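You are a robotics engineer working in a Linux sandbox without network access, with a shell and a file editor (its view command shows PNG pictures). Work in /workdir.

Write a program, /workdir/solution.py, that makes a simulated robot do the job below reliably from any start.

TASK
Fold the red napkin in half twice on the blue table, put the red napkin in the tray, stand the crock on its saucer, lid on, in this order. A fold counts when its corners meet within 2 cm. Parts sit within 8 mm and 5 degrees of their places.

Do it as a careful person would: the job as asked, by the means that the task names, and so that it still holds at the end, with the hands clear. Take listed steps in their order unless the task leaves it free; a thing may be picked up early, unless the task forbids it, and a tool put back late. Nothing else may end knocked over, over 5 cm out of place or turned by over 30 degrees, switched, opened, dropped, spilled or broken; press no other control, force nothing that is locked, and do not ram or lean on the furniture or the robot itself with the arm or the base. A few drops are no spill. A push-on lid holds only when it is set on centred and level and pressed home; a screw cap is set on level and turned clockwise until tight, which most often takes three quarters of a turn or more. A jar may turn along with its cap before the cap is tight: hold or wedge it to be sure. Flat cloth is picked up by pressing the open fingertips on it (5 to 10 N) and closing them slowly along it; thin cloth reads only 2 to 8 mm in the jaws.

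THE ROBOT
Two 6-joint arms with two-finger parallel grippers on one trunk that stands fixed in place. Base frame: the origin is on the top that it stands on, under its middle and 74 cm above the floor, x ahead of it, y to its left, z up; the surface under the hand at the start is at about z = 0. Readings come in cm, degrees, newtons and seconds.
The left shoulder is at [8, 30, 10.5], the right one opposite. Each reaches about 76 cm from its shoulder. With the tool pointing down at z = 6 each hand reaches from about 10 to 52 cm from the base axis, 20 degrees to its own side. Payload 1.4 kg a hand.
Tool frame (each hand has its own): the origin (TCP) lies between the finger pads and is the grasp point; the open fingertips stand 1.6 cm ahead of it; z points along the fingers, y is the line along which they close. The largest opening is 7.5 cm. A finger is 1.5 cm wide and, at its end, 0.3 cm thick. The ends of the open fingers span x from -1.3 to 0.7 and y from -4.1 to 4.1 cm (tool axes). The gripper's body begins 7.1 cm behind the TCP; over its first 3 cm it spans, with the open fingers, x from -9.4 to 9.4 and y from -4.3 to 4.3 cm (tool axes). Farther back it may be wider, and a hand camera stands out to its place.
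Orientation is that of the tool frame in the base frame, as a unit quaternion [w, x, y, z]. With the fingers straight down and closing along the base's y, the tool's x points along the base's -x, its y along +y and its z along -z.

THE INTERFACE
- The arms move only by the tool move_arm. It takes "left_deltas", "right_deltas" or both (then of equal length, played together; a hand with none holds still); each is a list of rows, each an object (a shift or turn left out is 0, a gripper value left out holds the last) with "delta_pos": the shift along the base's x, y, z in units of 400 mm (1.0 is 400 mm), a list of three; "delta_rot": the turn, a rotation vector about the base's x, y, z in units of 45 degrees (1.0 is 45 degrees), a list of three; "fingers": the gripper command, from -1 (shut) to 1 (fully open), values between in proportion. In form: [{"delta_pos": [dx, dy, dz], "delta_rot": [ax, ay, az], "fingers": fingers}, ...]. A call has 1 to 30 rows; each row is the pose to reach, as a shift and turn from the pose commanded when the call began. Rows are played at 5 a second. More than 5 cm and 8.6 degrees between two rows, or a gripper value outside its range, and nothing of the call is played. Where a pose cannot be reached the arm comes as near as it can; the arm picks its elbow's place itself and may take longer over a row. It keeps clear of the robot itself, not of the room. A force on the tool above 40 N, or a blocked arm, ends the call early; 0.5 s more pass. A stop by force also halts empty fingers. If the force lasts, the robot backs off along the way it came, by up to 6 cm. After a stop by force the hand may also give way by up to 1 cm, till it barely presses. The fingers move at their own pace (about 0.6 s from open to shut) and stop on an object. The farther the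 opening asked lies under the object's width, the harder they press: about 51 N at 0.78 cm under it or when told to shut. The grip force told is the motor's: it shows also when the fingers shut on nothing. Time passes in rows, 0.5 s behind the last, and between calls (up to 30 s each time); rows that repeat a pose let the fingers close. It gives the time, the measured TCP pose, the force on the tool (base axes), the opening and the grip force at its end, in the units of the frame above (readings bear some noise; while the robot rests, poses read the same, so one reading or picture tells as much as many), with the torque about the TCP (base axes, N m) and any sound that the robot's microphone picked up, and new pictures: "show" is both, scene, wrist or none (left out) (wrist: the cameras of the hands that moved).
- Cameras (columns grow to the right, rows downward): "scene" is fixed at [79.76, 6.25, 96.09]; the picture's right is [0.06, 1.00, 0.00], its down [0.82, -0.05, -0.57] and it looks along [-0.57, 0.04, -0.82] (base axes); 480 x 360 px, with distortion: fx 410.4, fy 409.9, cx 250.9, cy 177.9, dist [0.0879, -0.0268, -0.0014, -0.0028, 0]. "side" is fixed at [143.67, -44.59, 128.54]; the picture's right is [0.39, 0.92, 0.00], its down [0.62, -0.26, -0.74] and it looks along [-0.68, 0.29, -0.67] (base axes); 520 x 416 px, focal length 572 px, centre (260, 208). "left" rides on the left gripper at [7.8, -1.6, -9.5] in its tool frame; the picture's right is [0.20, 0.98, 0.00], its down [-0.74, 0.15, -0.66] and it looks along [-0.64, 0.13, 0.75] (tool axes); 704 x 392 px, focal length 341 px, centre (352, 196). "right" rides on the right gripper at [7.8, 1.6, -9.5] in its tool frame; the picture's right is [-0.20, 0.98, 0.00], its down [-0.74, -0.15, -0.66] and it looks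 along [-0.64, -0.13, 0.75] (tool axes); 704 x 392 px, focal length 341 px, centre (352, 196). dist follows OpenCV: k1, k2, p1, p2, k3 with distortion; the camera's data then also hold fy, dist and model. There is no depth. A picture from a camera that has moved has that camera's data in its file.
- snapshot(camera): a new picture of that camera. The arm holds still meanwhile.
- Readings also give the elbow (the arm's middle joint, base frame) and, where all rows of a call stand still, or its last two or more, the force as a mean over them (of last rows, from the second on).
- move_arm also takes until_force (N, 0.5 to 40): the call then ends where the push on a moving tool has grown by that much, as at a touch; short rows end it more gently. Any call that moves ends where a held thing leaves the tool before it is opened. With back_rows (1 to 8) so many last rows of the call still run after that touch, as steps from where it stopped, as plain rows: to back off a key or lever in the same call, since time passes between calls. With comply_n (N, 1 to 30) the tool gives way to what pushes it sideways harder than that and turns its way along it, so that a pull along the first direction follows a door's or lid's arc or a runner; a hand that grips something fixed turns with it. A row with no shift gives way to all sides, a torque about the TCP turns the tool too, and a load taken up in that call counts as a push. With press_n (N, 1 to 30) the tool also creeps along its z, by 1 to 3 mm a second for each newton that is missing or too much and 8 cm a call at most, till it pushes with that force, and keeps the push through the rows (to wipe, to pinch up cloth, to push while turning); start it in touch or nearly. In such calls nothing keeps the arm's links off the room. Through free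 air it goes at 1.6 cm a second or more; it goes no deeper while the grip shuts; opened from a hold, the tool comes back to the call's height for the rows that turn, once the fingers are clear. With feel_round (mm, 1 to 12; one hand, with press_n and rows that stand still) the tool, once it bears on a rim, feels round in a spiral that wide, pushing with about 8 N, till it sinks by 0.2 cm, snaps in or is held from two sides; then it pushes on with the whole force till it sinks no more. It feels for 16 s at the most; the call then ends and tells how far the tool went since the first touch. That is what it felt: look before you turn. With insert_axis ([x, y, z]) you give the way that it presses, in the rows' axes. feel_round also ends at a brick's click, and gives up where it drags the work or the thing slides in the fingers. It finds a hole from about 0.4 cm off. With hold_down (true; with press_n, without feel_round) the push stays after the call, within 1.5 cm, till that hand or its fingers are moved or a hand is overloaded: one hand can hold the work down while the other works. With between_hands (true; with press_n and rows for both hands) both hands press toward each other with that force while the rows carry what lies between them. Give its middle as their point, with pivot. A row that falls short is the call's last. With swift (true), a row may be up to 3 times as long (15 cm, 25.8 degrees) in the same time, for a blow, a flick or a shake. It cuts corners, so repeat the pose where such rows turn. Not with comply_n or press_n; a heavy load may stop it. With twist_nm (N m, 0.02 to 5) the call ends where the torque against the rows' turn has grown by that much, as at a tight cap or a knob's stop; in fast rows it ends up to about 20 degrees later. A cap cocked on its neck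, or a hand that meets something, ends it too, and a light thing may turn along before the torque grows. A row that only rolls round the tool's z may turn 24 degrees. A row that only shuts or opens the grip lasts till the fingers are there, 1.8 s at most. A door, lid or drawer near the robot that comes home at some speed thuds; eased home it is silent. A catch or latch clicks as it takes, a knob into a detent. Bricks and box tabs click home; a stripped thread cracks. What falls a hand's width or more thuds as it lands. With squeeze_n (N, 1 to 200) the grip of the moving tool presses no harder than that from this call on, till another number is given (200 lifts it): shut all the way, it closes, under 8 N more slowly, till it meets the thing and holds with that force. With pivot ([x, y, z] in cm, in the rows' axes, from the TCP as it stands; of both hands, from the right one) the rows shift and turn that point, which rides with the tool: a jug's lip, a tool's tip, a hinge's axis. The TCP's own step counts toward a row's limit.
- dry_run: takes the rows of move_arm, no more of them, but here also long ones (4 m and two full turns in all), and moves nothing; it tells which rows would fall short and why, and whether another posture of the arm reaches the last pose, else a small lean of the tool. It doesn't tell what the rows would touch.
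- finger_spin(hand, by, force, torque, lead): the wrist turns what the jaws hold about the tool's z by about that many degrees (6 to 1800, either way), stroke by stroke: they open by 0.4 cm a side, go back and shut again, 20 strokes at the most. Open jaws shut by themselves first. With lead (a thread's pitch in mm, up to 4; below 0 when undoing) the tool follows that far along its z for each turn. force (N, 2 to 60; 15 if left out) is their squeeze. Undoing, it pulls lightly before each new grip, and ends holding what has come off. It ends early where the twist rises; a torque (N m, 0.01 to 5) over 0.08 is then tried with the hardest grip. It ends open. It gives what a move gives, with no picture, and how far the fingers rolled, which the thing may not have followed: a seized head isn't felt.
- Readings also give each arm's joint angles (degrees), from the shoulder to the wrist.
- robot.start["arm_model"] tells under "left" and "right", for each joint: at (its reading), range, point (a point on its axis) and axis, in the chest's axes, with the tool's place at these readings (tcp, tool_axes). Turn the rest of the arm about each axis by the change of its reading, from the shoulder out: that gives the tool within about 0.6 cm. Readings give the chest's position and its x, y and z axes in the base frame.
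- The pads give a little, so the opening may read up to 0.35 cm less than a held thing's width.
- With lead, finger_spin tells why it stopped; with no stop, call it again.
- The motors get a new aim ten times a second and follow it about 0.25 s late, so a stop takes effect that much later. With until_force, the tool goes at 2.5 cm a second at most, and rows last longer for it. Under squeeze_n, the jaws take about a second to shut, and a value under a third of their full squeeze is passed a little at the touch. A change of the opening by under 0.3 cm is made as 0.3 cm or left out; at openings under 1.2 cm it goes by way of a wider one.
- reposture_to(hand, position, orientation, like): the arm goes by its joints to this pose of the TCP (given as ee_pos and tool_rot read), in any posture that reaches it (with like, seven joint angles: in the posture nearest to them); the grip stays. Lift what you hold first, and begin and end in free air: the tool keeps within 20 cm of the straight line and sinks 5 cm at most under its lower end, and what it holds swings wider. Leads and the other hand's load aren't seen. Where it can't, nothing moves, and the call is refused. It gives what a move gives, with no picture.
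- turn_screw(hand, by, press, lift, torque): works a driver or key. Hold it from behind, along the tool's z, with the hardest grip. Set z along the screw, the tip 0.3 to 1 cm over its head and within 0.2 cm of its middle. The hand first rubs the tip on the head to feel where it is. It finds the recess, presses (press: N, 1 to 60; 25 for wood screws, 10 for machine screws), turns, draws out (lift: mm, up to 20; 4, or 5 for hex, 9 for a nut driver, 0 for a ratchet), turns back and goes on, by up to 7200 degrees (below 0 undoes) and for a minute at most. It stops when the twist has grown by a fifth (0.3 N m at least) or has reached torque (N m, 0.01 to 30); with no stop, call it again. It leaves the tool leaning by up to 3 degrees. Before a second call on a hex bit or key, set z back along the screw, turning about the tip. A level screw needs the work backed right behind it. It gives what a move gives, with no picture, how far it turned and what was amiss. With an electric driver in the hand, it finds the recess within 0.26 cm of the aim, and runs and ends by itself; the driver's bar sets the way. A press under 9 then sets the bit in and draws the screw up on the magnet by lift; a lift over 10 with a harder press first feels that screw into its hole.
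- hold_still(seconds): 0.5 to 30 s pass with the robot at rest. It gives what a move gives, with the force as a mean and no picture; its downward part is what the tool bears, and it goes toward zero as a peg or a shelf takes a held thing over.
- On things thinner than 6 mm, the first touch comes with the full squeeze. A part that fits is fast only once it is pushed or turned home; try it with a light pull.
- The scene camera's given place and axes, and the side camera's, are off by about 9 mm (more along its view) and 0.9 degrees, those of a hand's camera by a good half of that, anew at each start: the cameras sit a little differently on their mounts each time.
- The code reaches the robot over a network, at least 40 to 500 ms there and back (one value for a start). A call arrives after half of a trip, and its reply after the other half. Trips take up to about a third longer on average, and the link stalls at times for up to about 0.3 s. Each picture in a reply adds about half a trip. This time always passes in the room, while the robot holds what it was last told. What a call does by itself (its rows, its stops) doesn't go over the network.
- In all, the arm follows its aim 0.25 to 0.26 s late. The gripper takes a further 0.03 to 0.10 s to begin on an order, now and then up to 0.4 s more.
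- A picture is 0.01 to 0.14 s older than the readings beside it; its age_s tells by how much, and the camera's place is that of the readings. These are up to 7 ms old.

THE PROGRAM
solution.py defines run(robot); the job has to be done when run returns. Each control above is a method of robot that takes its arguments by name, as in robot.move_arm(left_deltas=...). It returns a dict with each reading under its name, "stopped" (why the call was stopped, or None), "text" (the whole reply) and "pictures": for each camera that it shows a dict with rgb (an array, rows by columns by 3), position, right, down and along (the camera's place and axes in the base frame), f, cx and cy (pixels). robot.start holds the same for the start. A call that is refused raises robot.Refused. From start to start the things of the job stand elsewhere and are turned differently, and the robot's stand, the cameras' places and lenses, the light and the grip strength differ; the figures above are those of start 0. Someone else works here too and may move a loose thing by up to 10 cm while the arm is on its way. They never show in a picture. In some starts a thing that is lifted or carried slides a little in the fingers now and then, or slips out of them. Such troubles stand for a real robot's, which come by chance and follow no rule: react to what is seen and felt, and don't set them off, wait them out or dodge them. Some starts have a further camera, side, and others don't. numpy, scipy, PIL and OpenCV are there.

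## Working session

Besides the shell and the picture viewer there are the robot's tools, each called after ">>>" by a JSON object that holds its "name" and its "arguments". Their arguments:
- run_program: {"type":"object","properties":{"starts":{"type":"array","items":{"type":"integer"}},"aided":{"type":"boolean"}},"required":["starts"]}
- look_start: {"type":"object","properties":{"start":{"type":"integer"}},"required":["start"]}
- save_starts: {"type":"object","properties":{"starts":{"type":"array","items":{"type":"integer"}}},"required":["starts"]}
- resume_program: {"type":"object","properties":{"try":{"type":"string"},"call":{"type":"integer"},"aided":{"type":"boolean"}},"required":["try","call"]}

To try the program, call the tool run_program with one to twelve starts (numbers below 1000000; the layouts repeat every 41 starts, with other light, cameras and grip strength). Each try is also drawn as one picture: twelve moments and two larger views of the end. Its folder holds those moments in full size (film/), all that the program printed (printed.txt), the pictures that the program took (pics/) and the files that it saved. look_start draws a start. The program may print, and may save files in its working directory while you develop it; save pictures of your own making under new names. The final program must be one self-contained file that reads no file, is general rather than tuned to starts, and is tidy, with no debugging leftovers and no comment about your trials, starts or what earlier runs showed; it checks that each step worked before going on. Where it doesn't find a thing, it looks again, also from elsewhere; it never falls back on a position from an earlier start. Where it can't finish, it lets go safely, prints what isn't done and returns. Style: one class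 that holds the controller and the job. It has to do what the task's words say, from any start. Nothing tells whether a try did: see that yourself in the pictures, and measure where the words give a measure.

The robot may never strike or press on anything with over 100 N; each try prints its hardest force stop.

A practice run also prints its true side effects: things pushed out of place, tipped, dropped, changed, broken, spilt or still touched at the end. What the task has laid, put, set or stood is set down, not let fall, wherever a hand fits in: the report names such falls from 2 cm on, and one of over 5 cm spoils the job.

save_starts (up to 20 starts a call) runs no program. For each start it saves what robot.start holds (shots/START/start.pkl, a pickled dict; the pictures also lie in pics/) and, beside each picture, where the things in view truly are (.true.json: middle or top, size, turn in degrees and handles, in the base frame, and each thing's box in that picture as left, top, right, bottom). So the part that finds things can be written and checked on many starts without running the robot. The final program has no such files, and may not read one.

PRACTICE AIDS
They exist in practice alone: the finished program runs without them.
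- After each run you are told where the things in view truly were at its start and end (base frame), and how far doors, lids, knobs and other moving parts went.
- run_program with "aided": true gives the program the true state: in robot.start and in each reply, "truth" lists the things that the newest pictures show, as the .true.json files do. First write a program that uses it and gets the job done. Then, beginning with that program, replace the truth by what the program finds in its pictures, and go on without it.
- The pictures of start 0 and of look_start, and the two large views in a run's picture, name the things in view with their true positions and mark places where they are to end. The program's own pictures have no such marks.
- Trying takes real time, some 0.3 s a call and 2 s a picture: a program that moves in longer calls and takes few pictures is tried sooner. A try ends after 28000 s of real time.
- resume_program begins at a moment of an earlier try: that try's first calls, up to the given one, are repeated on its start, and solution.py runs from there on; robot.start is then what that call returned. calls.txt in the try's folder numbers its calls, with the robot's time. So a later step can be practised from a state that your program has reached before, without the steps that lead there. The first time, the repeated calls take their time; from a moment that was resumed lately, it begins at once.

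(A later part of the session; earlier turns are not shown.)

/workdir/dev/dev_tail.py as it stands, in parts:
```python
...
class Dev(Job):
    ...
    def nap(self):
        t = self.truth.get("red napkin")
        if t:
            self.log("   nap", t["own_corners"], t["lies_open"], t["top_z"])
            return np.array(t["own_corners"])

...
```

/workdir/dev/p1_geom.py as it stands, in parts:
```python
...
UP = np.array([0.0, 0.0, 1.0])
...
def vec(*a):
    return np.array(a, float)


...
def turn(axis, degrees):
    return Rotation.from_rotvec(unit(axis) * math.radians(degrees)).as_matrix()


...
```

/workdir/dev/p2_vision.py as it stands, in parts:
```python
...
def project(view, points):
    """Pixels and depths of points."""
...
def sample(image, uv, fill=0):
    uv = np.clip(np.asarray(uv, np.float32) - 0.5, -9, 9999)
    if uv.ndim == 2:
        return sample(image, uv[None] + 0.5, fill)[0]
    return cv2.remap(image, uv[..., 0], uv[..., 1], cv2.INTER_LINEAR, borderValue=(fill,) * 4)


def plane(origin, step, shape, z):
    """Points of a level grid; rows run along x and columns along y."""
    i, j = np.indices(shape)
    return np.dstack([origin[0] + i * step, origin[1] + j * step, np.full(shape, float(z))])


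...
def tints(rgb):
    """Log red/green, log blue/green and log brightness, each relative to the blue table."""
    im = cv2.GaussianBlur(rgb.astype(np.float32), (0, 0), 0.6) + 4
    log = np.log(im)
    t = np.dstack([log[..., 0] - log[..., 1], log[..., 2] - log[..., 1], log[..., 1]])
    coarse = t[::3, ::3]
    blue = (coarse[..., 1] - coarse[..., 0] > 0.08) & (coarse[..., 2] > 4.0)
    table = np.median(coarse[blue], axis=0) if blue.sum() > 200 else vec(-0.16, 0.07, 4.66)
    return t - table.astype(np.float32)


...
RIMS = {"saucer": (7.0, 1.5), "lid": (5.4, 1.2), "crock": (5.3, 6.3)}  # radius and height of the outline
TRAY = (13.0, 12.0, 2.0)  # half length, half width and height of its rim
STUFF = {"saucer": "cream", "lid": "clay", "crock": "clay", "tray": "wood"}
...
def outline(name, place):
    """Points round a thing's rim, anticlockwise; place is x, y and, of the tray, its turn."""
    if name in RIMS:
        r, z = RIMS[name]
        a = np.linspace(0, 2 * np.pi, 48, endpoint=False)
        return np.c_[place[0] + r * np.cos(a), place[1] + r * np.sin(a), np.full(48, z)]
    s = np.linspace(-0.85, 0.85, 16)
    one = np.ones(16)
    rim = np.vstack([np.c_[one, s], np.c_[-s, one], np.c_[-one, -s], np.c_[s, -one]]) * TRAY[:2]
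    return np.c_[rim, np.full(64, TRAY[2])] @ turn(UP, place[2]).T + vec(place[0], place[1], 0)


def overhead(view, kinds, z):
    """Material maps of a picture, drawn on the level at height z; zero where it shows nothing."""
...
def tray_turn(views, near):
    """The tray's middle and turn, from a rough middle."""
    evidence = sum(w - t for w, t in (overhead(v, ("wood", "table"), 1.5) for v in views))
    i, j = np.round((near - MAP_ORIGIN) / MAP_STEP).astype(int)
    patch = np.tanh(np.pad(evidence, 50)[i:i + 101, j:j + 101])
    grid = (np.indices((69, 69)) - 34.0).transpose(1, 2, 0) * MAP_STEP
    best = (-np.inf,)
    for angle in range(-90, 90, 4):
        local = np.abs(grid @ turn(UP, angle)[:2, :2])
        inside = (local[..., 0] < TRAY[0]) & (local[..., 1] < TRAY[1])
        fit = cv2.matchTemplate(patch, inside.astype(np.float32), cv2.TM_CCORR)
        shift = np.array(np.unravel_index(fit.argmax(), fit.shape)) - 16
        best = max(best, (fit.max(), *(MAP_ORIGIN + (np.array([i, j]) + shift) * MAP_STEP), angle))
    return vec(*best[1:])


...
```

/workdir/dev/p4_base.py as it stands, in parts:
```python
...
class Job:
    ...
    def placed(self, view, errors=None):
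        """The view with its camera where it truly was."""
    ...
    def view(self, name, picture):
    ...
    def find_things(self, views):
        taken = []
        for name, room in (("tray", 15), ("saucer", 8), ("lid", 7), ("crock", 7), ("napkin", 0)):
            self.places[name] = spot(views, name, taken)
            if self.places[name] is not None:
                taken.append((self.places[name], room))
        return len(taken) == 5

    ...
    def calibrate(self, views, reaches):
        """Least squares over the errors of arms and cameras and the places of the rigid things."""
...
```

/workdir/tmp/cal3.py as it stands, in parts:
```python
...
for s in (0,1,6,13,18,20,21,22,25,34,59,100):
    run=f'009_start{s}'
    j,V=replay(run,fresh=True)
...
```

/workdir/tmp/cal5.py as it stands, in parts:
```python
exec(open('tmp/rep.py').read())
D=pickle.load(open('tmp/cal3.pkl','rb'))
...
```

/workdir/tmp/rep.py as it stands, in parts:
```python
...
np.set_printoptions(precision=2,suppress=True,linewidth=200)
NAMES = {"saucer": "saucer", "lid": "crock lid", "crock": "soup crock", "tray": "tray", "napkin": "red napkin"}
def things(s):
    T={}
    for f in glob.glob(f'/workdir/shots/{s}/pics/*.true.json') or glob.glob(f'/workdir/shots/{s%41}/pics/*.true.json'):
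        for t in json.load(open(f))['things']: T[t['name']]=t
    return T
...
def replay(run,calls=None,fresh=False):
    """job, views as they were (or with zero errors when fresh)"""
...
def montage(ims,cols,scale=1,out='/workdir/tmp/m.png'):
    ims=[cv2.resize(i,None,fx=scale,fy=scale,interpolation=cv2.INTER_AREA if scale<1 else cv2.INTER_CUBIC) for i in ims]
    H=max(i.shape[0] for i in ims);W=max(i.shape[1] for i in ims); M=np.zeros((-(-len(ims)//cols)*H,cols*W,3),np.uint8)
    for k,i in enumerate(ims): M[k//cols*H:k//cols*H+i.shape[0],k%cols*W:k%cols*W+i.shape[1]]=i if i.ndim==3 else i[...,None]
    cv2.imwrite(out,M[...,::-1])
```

```bash
cd /workdir; python3 - <<'E'
s=open('dev/p2_vision.py').read()
s=s.replace('TRAY = (13.0, 12.0, 2.0)  # half length, half width and height of its rim','TRAY = (12.5, 2.0)  # mean half side and height of its rim')
s=s.replace('place is x, y and, of the tray, its turn."""','place is x, y and, of the tray, its turn and excess length."""')
s=s.replace('''np.c_[s, -one]]) * TRAY[:2]
    return np.c_[rim, np.full(64, TRAY[2])] @''','''np.c_[s, -one]])
    rim = rim * (TRAY[0] + vec(1, -1) * place[3])
    return np.c_[rim, np.full(64, TRAY[1])] @''')
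s=s.replace('''    for angle in range(-90, 90, 4):
        local = np.abs(grid @ turn(UP, angle)[:2, :2])
        inside = (local[..., 0] < TRAY[0]) & (local[..., 1] < TRAY[1])
''','''    for angle in range(-45, 45, 3):
        inside = np.abs(grid @ turn(UP, angle)[:2, :2]).max(2) < TRAY[0]
''')
s=s.replace("return vec(*best[1:])","return vec(*best[1:], 0)")
open('dev/p2_vision.py','w').write(s)
E
cat > tmp/t.py <<'E'
exec(open('tmp/rep.py').read())
ims=[]
for s in (0,1,6,13,18,20,21,22,25,34):
    j,V=replay(f'009_start{s}',fresh=True); T=V[-1]['truth']
    j.find_things(V[:10]); j.calibrate(V[:10],(30,14,7));j.calibrate(V,(14,7,4))
    print(s,j.places['tray'],j.places['tray'][:2]-T['tray']['centre'][:2])
    C=np.array(T['red napkin']['own_corners']); c=C.mean(0)
    sc=[]
    for v in V:
        v=j.placed(v); uv,d=project(v,C)
        sc.append((sample(v['free'],uv).sum()*(d.min()>3)+v['f']/d.mean()/20,len(sc)))
    for _,k in sorted(sc)[::-1][:2]:
        v=j.placed(V[k]); uv,d=project(v,C); m=project(v,c)[0]; r=v['f']*15/d.mean()
        A=np.array([[150/r,0,150-m[0]*150/r],[0,150/r,150-m[1]*150/r]])
        im=cv2.warpAffine(v['rgb'],A,(300,300),flags=cv2.INTER_CUBIC)
        for i,p in enumerate(uv@A[:,:2].T+A[:,2]): cv2.circle(im,tuple(int(x) for x in p),6,(0,255,0),1); cv2.putText(im,str(i),(int(p[0])+6,int(p[1])),0,.4,(255,255,0))
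        cv2.putText(im,f"{s} {v['name']}",(3,14),0,.5,(255,255,0)); ims.append(im)
montage(ims,5)
E
python3 tmp/t.py
```

```text
0 [37.77 44.81  0.22  0.48] [-0.23 -0.19]
1 [38.    4.69 -0.16  0.49] [ 0.   -0.31]
6 [32.94 70.21  0.13  0.53] [-0.06  0.21]
13 [37.98 50.05  0.11  0.43] [-0.02  0.05]
18 [32.73  9.99  0.04  0.51] [-0.27 -0.01]
20 [ 65.25  40.76 -44.79   0.51] [-0.55  0.46]
21 [33.05 30.04  0.2   0.49] [0.05 0.04]
22 [32.71 39.96  0.17  0.51] [-0.29 -0.04]
25 [27.92 45.16  0.01  0.46] [-0.08  0.16]
34 [38.1  25.05 -0.09  0.47] [0.1  0.05]
```

View /workdir/tmp/m.png

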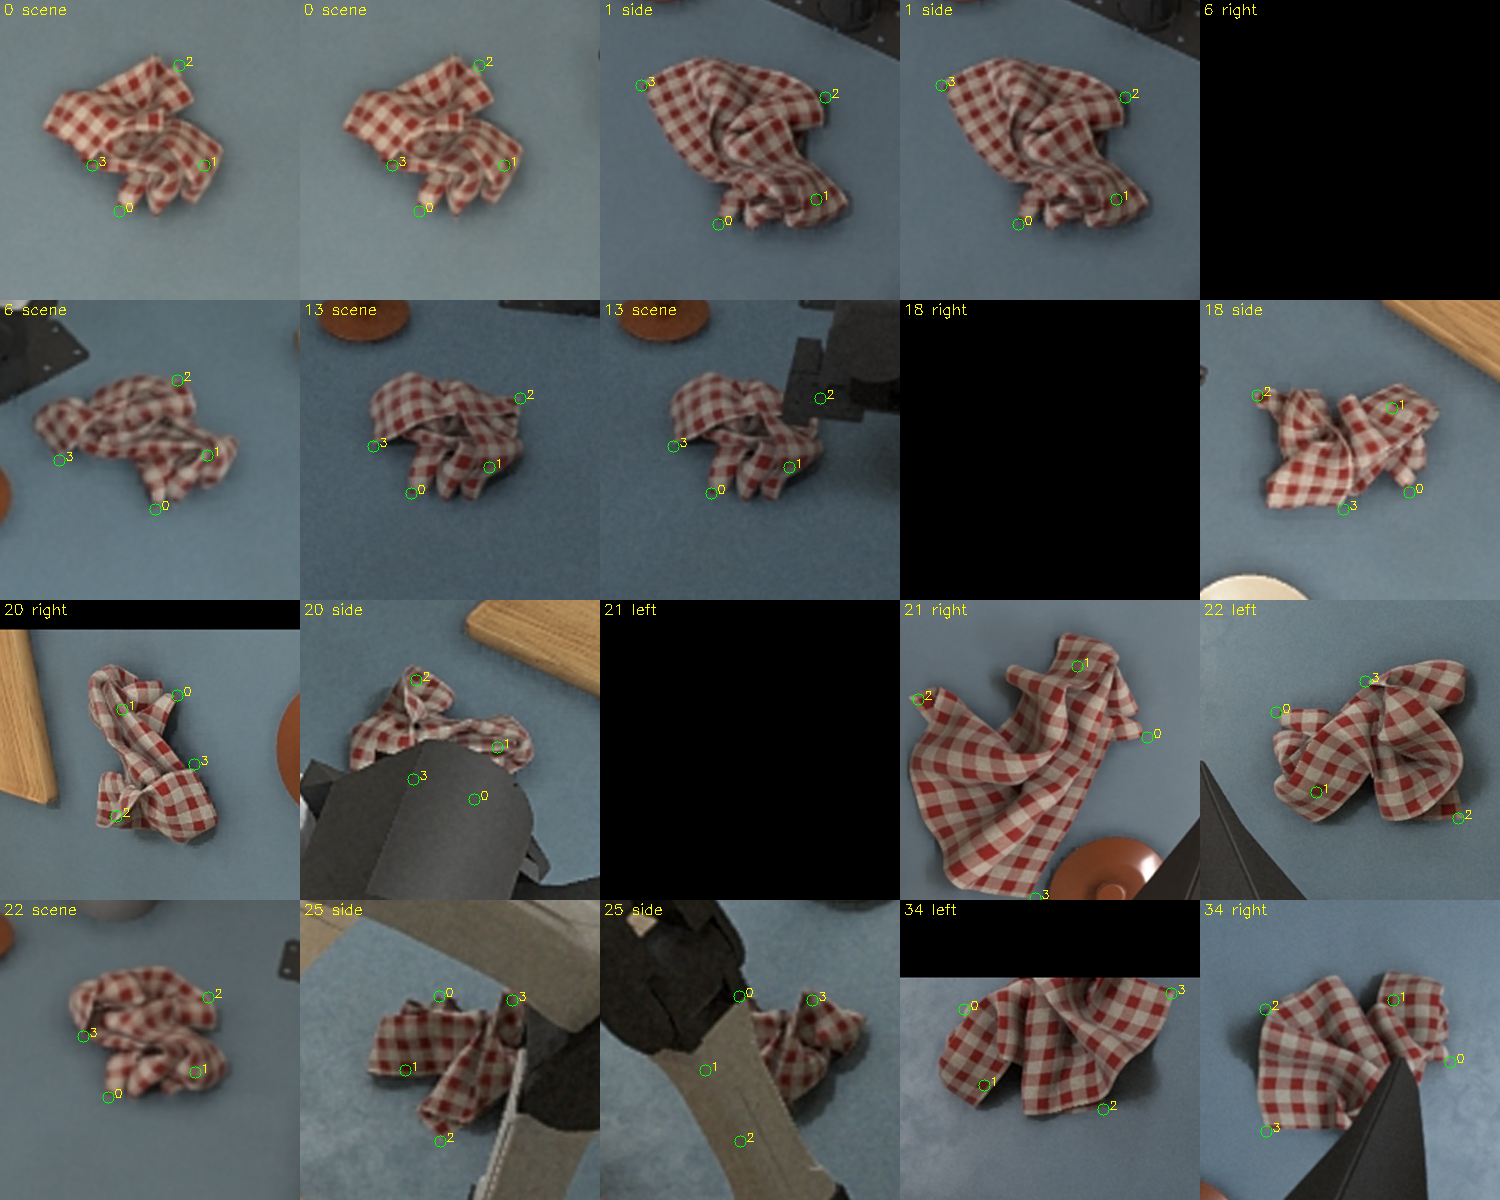

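```bash
cd /workdir; cat > tmp/t.py <<'E'
exec(open('tmp/rep.py').read())
ims=[]
for s in range(40):
    T=things(s); im=np.full((150,340,3),255,np.uint8); px=lambda p:(int(170-p[1]*1.8),int(135-p[0]*1.8))
    t=T['blue table']; c=np.array(t.get('top',t.get('centre'))); a=45 if s==20 else 90
    def rect(c,l,w,a,col): cv2.fillPoly(im,[np.array([px(c[:2]+(turn(UP,a)@vec(i*l/2,k*w/2,0))[:2]) for i,k in((1,1),(1,-1),(-1,-1),(-1,1))])],col)
    rect(c,138,73,a,(170,200,230)); rect(np.array(T['tray']['centre']),24,26,a,(200,150,80))
    for y in(-30,30): rect(vec(6,y),20,8,90,(0,0,0))
    cv2.circle(im,px((0,0)),8,(0,0,0),-1)
    for n,r,col in(('saucer',7,(255,255,200)),('soup crock',5.3,(160,60,20)),('crock lid',5.4,(220,100,60))): cv2.circle(im,px(T[n]['centre']),int(r*1.8),col,-1)
    n=np.array(T['red napkin']['centre']); cv2.circle(im,px(n),3,(255,0,0),-1); cv2.rectangle(im,px(n[:2]-15),px(n[:2]+15),(255,0,0))
    cv2.putText(im,str(s),(3,14),0,.5,(0,0,0)); ims.append(im)
montage(ims,5)
E
python3 tmp/t.py
```

```text
Traceback (most recent call last):
  File "/workdir/tmp/t.py", line 5, in <module>
    t=T['blue table']; c=np.array(t.get('top',t.get('centre'))); a=45 if s==20 else 90
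      ~^^^^^^^^^^^^^^
KeyError: 'blue table'
```

View /workdir/tmp/m.png

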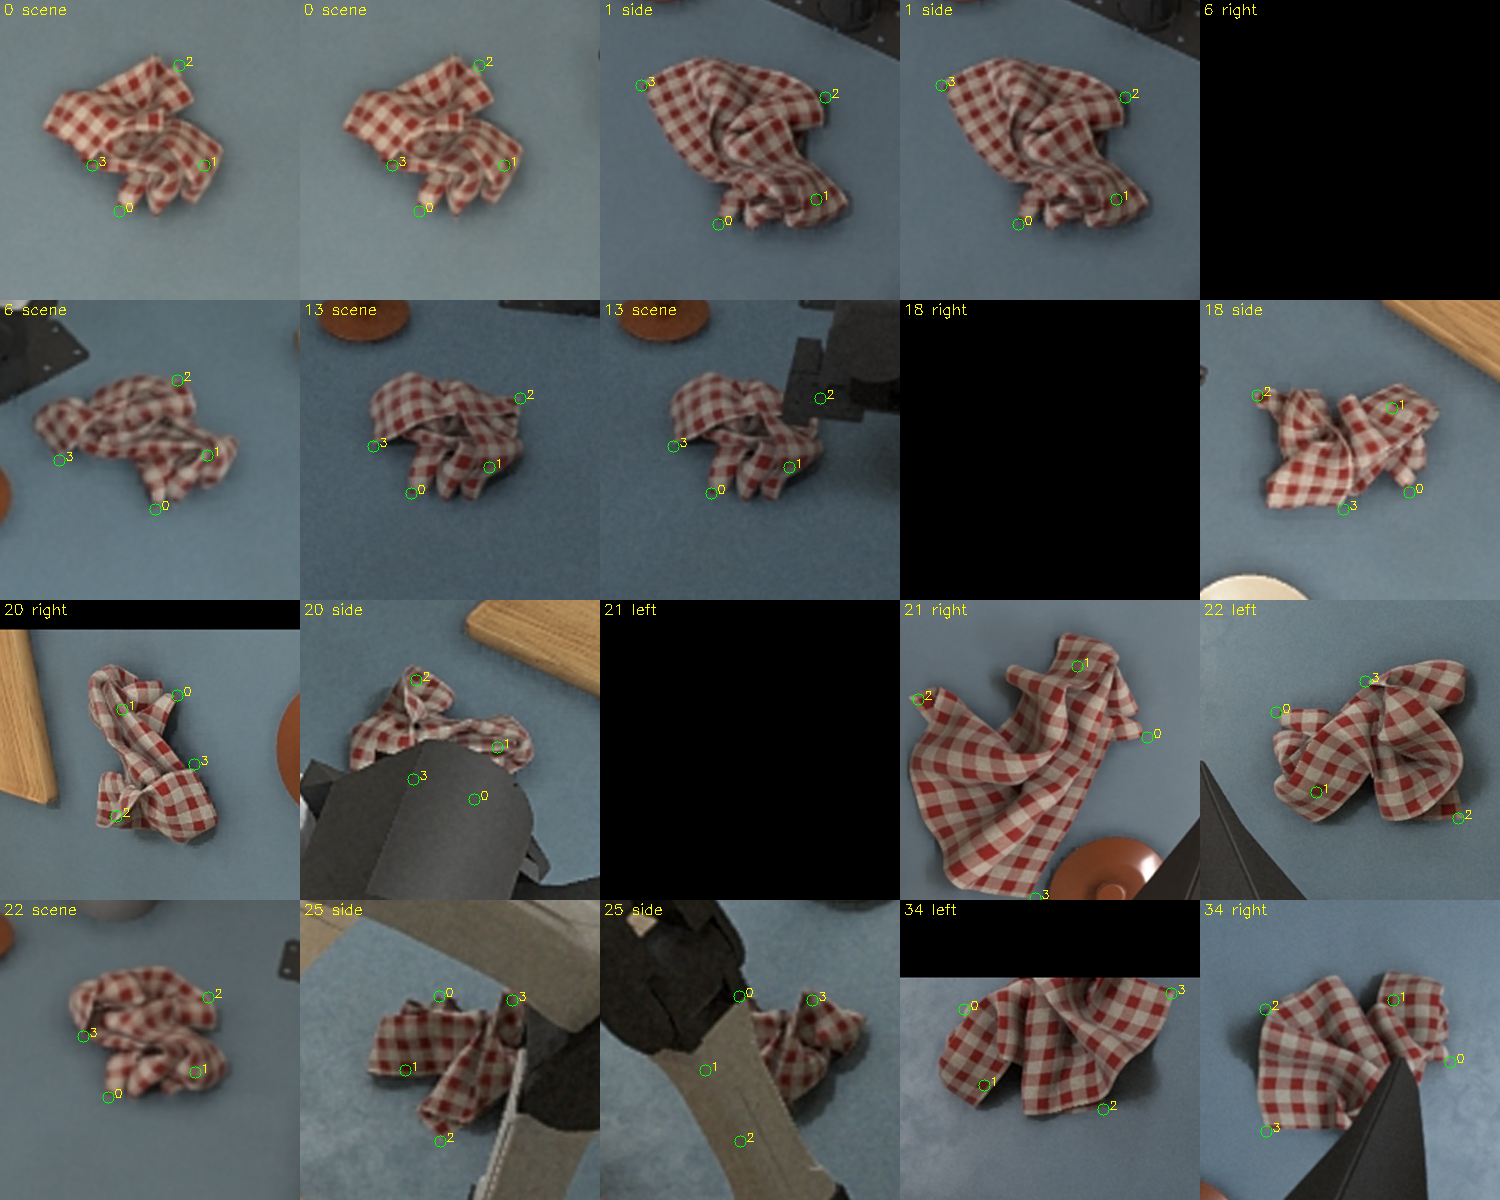

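```bash
cd /workdir; sed -i "s/t=T\['blue table'\]; c=np.array(t.get('top',t.get('centre')));/c=np.array(T['tray']['centre'])-vec(18.5,35,0) if s!=20 else vec(27.9,28.6,0);/" tmp/t.py; rm tmp/m.png; python3 tmp/t.py
```

```text
(no output)
```

View /workdir/tmp/m.png

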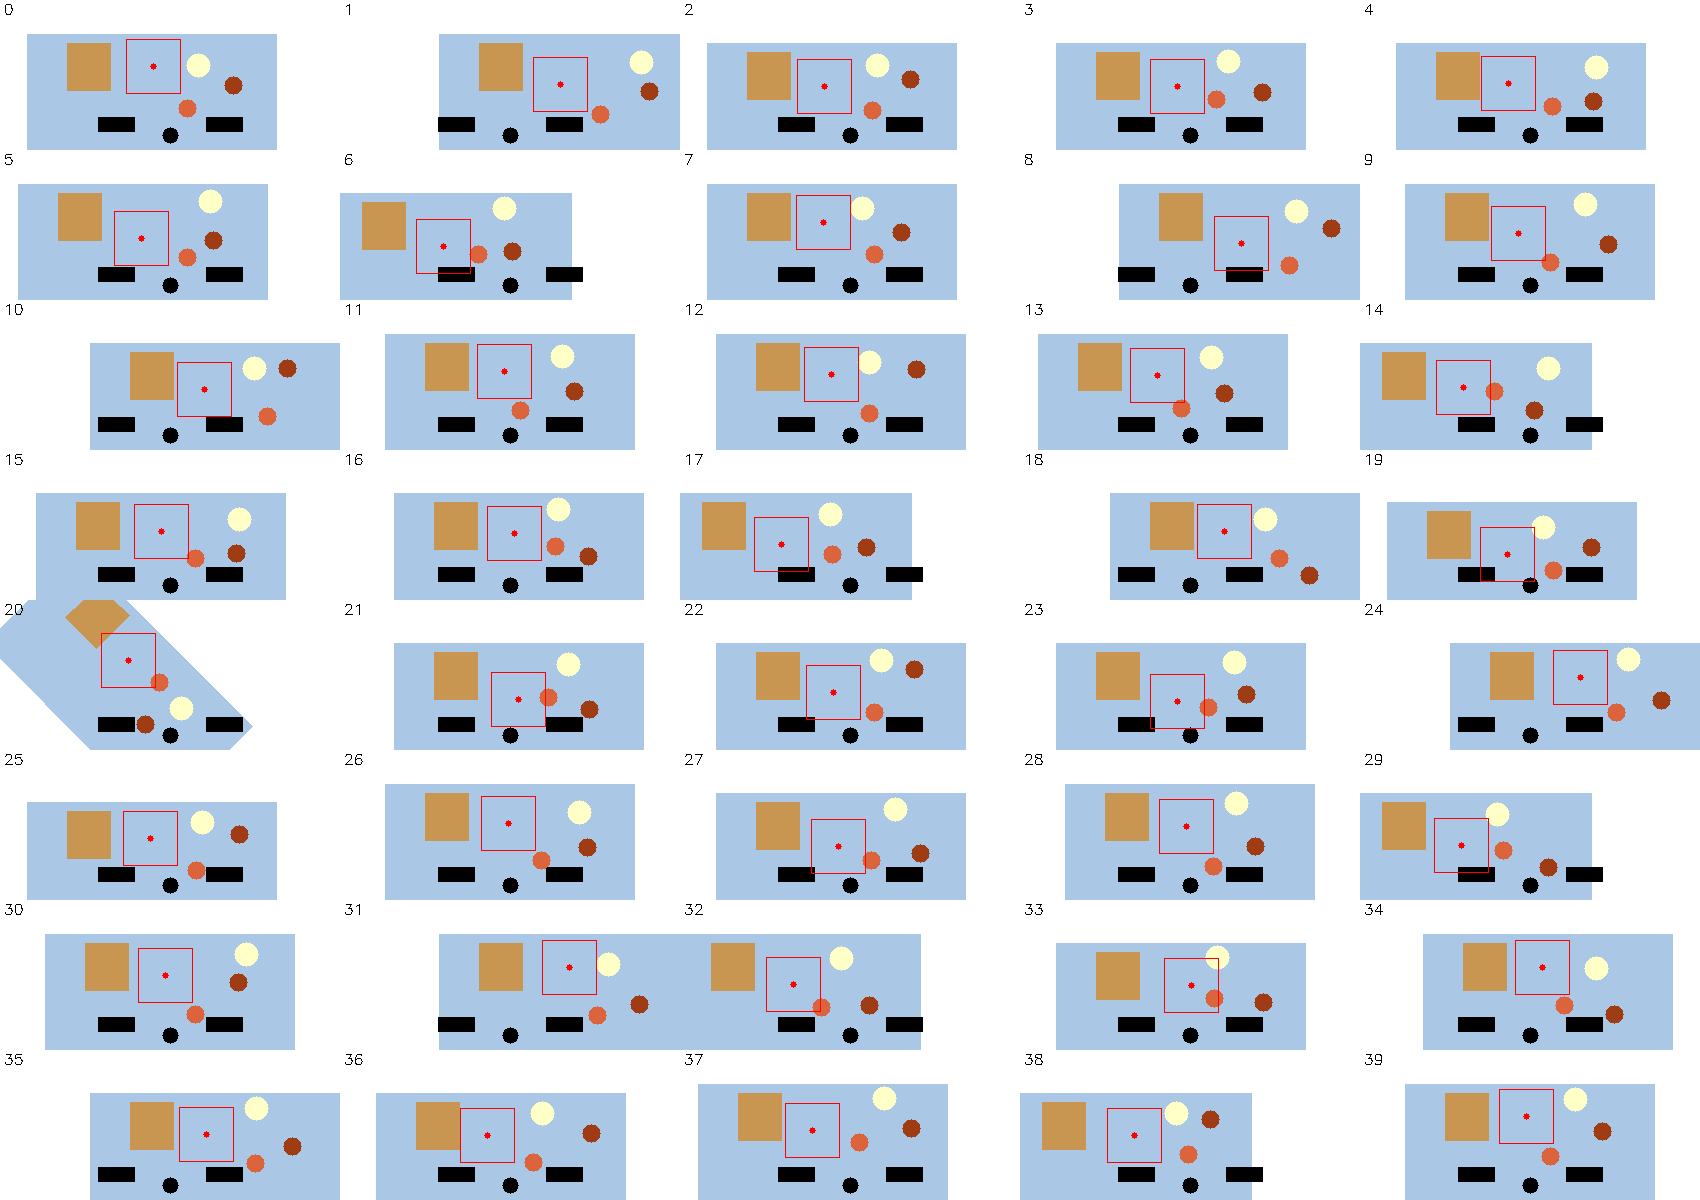

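```bash
cd /workdir; cat > dev/p3_cloth.py <<'E'


# ---------------------------------------------------------------- the napkin

SIDE = 30.0
CELL, CELLS = 0.25, 320  # the grid on which the napkin is mapped


def table_top(views):
    """Mask of the blue table on the coarse map."""
    votes = sum(overhead(v, ("table",), 0)[0] for v in views)
    blue = cv2.morphologyEx((votes > 1.5).astype(np.uint8), cv2.MORPH_OPEN, np.ones((9, 9), np.uint8))
    count, labels, stats, _ = cv2.connectedComponentsWithStats(blue)
    cells = np.argwhere(labels == 1 + stats[1:, cv2.CC_STAT_AREA].argmax())[:, ::-1]
    return cv2.fillConvexPoly(np.zeros_like(blue), cv2.convexHull(cells.astype(np.int32)), 1)


def distance_to(name, place, xy):
    """Level distance from points to a rigid thing; negative inside it."""
    if name in RIMS:
        return np.linalg.norm(xy - place[:2], axis=-1) - RIMS[name][0]
    local = np.abs((xy - place[:2]) @ turn(UP, place[2])[:2, :2]) - TRAY[0] - vec(1, -1) * place[3]
    return np.linalg.norm(np.maximum(local, 0), axis=-1) + np.minimum(local.max(-1), 0)


def cloth_evidence(view, points, hidden):
    """For a grid of points: how well the picture shows them, and whether as napkin or as bare table."""
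    uv, depth = project(view, points)
    sight = view["at"] - points
    far = np.linalg.norm(sight, axis=2)
    t = sample(view["tints"], uv)
    seen = (sample(view["free"], uv) > 0) & (depth > 3) & (sight[..., 2] > 0.45 * far)
    for x, y, z, radius in hidden:
        along = np.clip(((vec(x, y, z) - points) * sight).sum(2) / far ** 2, 0, 1)
        seen &= np.linalg.norm(points + along[..., None] * sight - vec(x, y, z), axis=2) > radius
    warmth = t[..., 0] - t[..., 1]
    red = (sample(view["is"]["red"], uv) > 0.5) & seen
    red = cv2.morphologyEx(red.astype(np.uint8), cv2.MORPH_OPEN, np.ones((2, 2), np.uint8))
    near_red = cv2.distanceTransform(1 - red, cv2.DIST_L2, 3) * CELL < 2.4
    cloth = seen & near_red & (warmth > 0.22) & (t[..., 2] > -1.5)
    bare = seen & ~cloth & (t[..., 2] > -1.0)
    quality = view["f"] / far * (sight[..., 2] / far) ** 2
    return quality * cloth, quality * bare
E
cat > tmp/t.py <<'E'
exec(open('tmp/rep.py').read())
ims=[]
for s in (0,1,6,13,18,20,21,22,25,34,59,100):
    j,V=replay(f'009_start{s}',fresh=True); T=V[-1]['truth']
    j.find_things(V[:10]); j.calibrate(V[:10],(30,14,7));j.calibrate(V,(14,7,4))
    V=[j.placed(v) for v in V]
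    top=table_top(V); votes=sum(overhead(v, ("table",), 0)[0] for v in V)
    im=np.dstack([top*120,np.clip(votes*60,0,255),top*120]).astype(np.uint8)[::-1,::-1]
    P=plane(j.places['napkin']-25,CELL,(200,200),0.5)
    E=[cloth_evidence(v,P,[]) for v in V]
    c=sum(e[0] for e in E); b=sum(e[1] for e in E)
    im2=np.dstack([255*c/(c+b+1e-3),(c>b)*100,255*b/(c+b+1e-3)]).astype(np.uint8)[::-1,::-1]
    ims.append(np.hstack([im,im2]))
montage(ims,3)
E
python3 tmp/t.py
```

```text
(no output)
```

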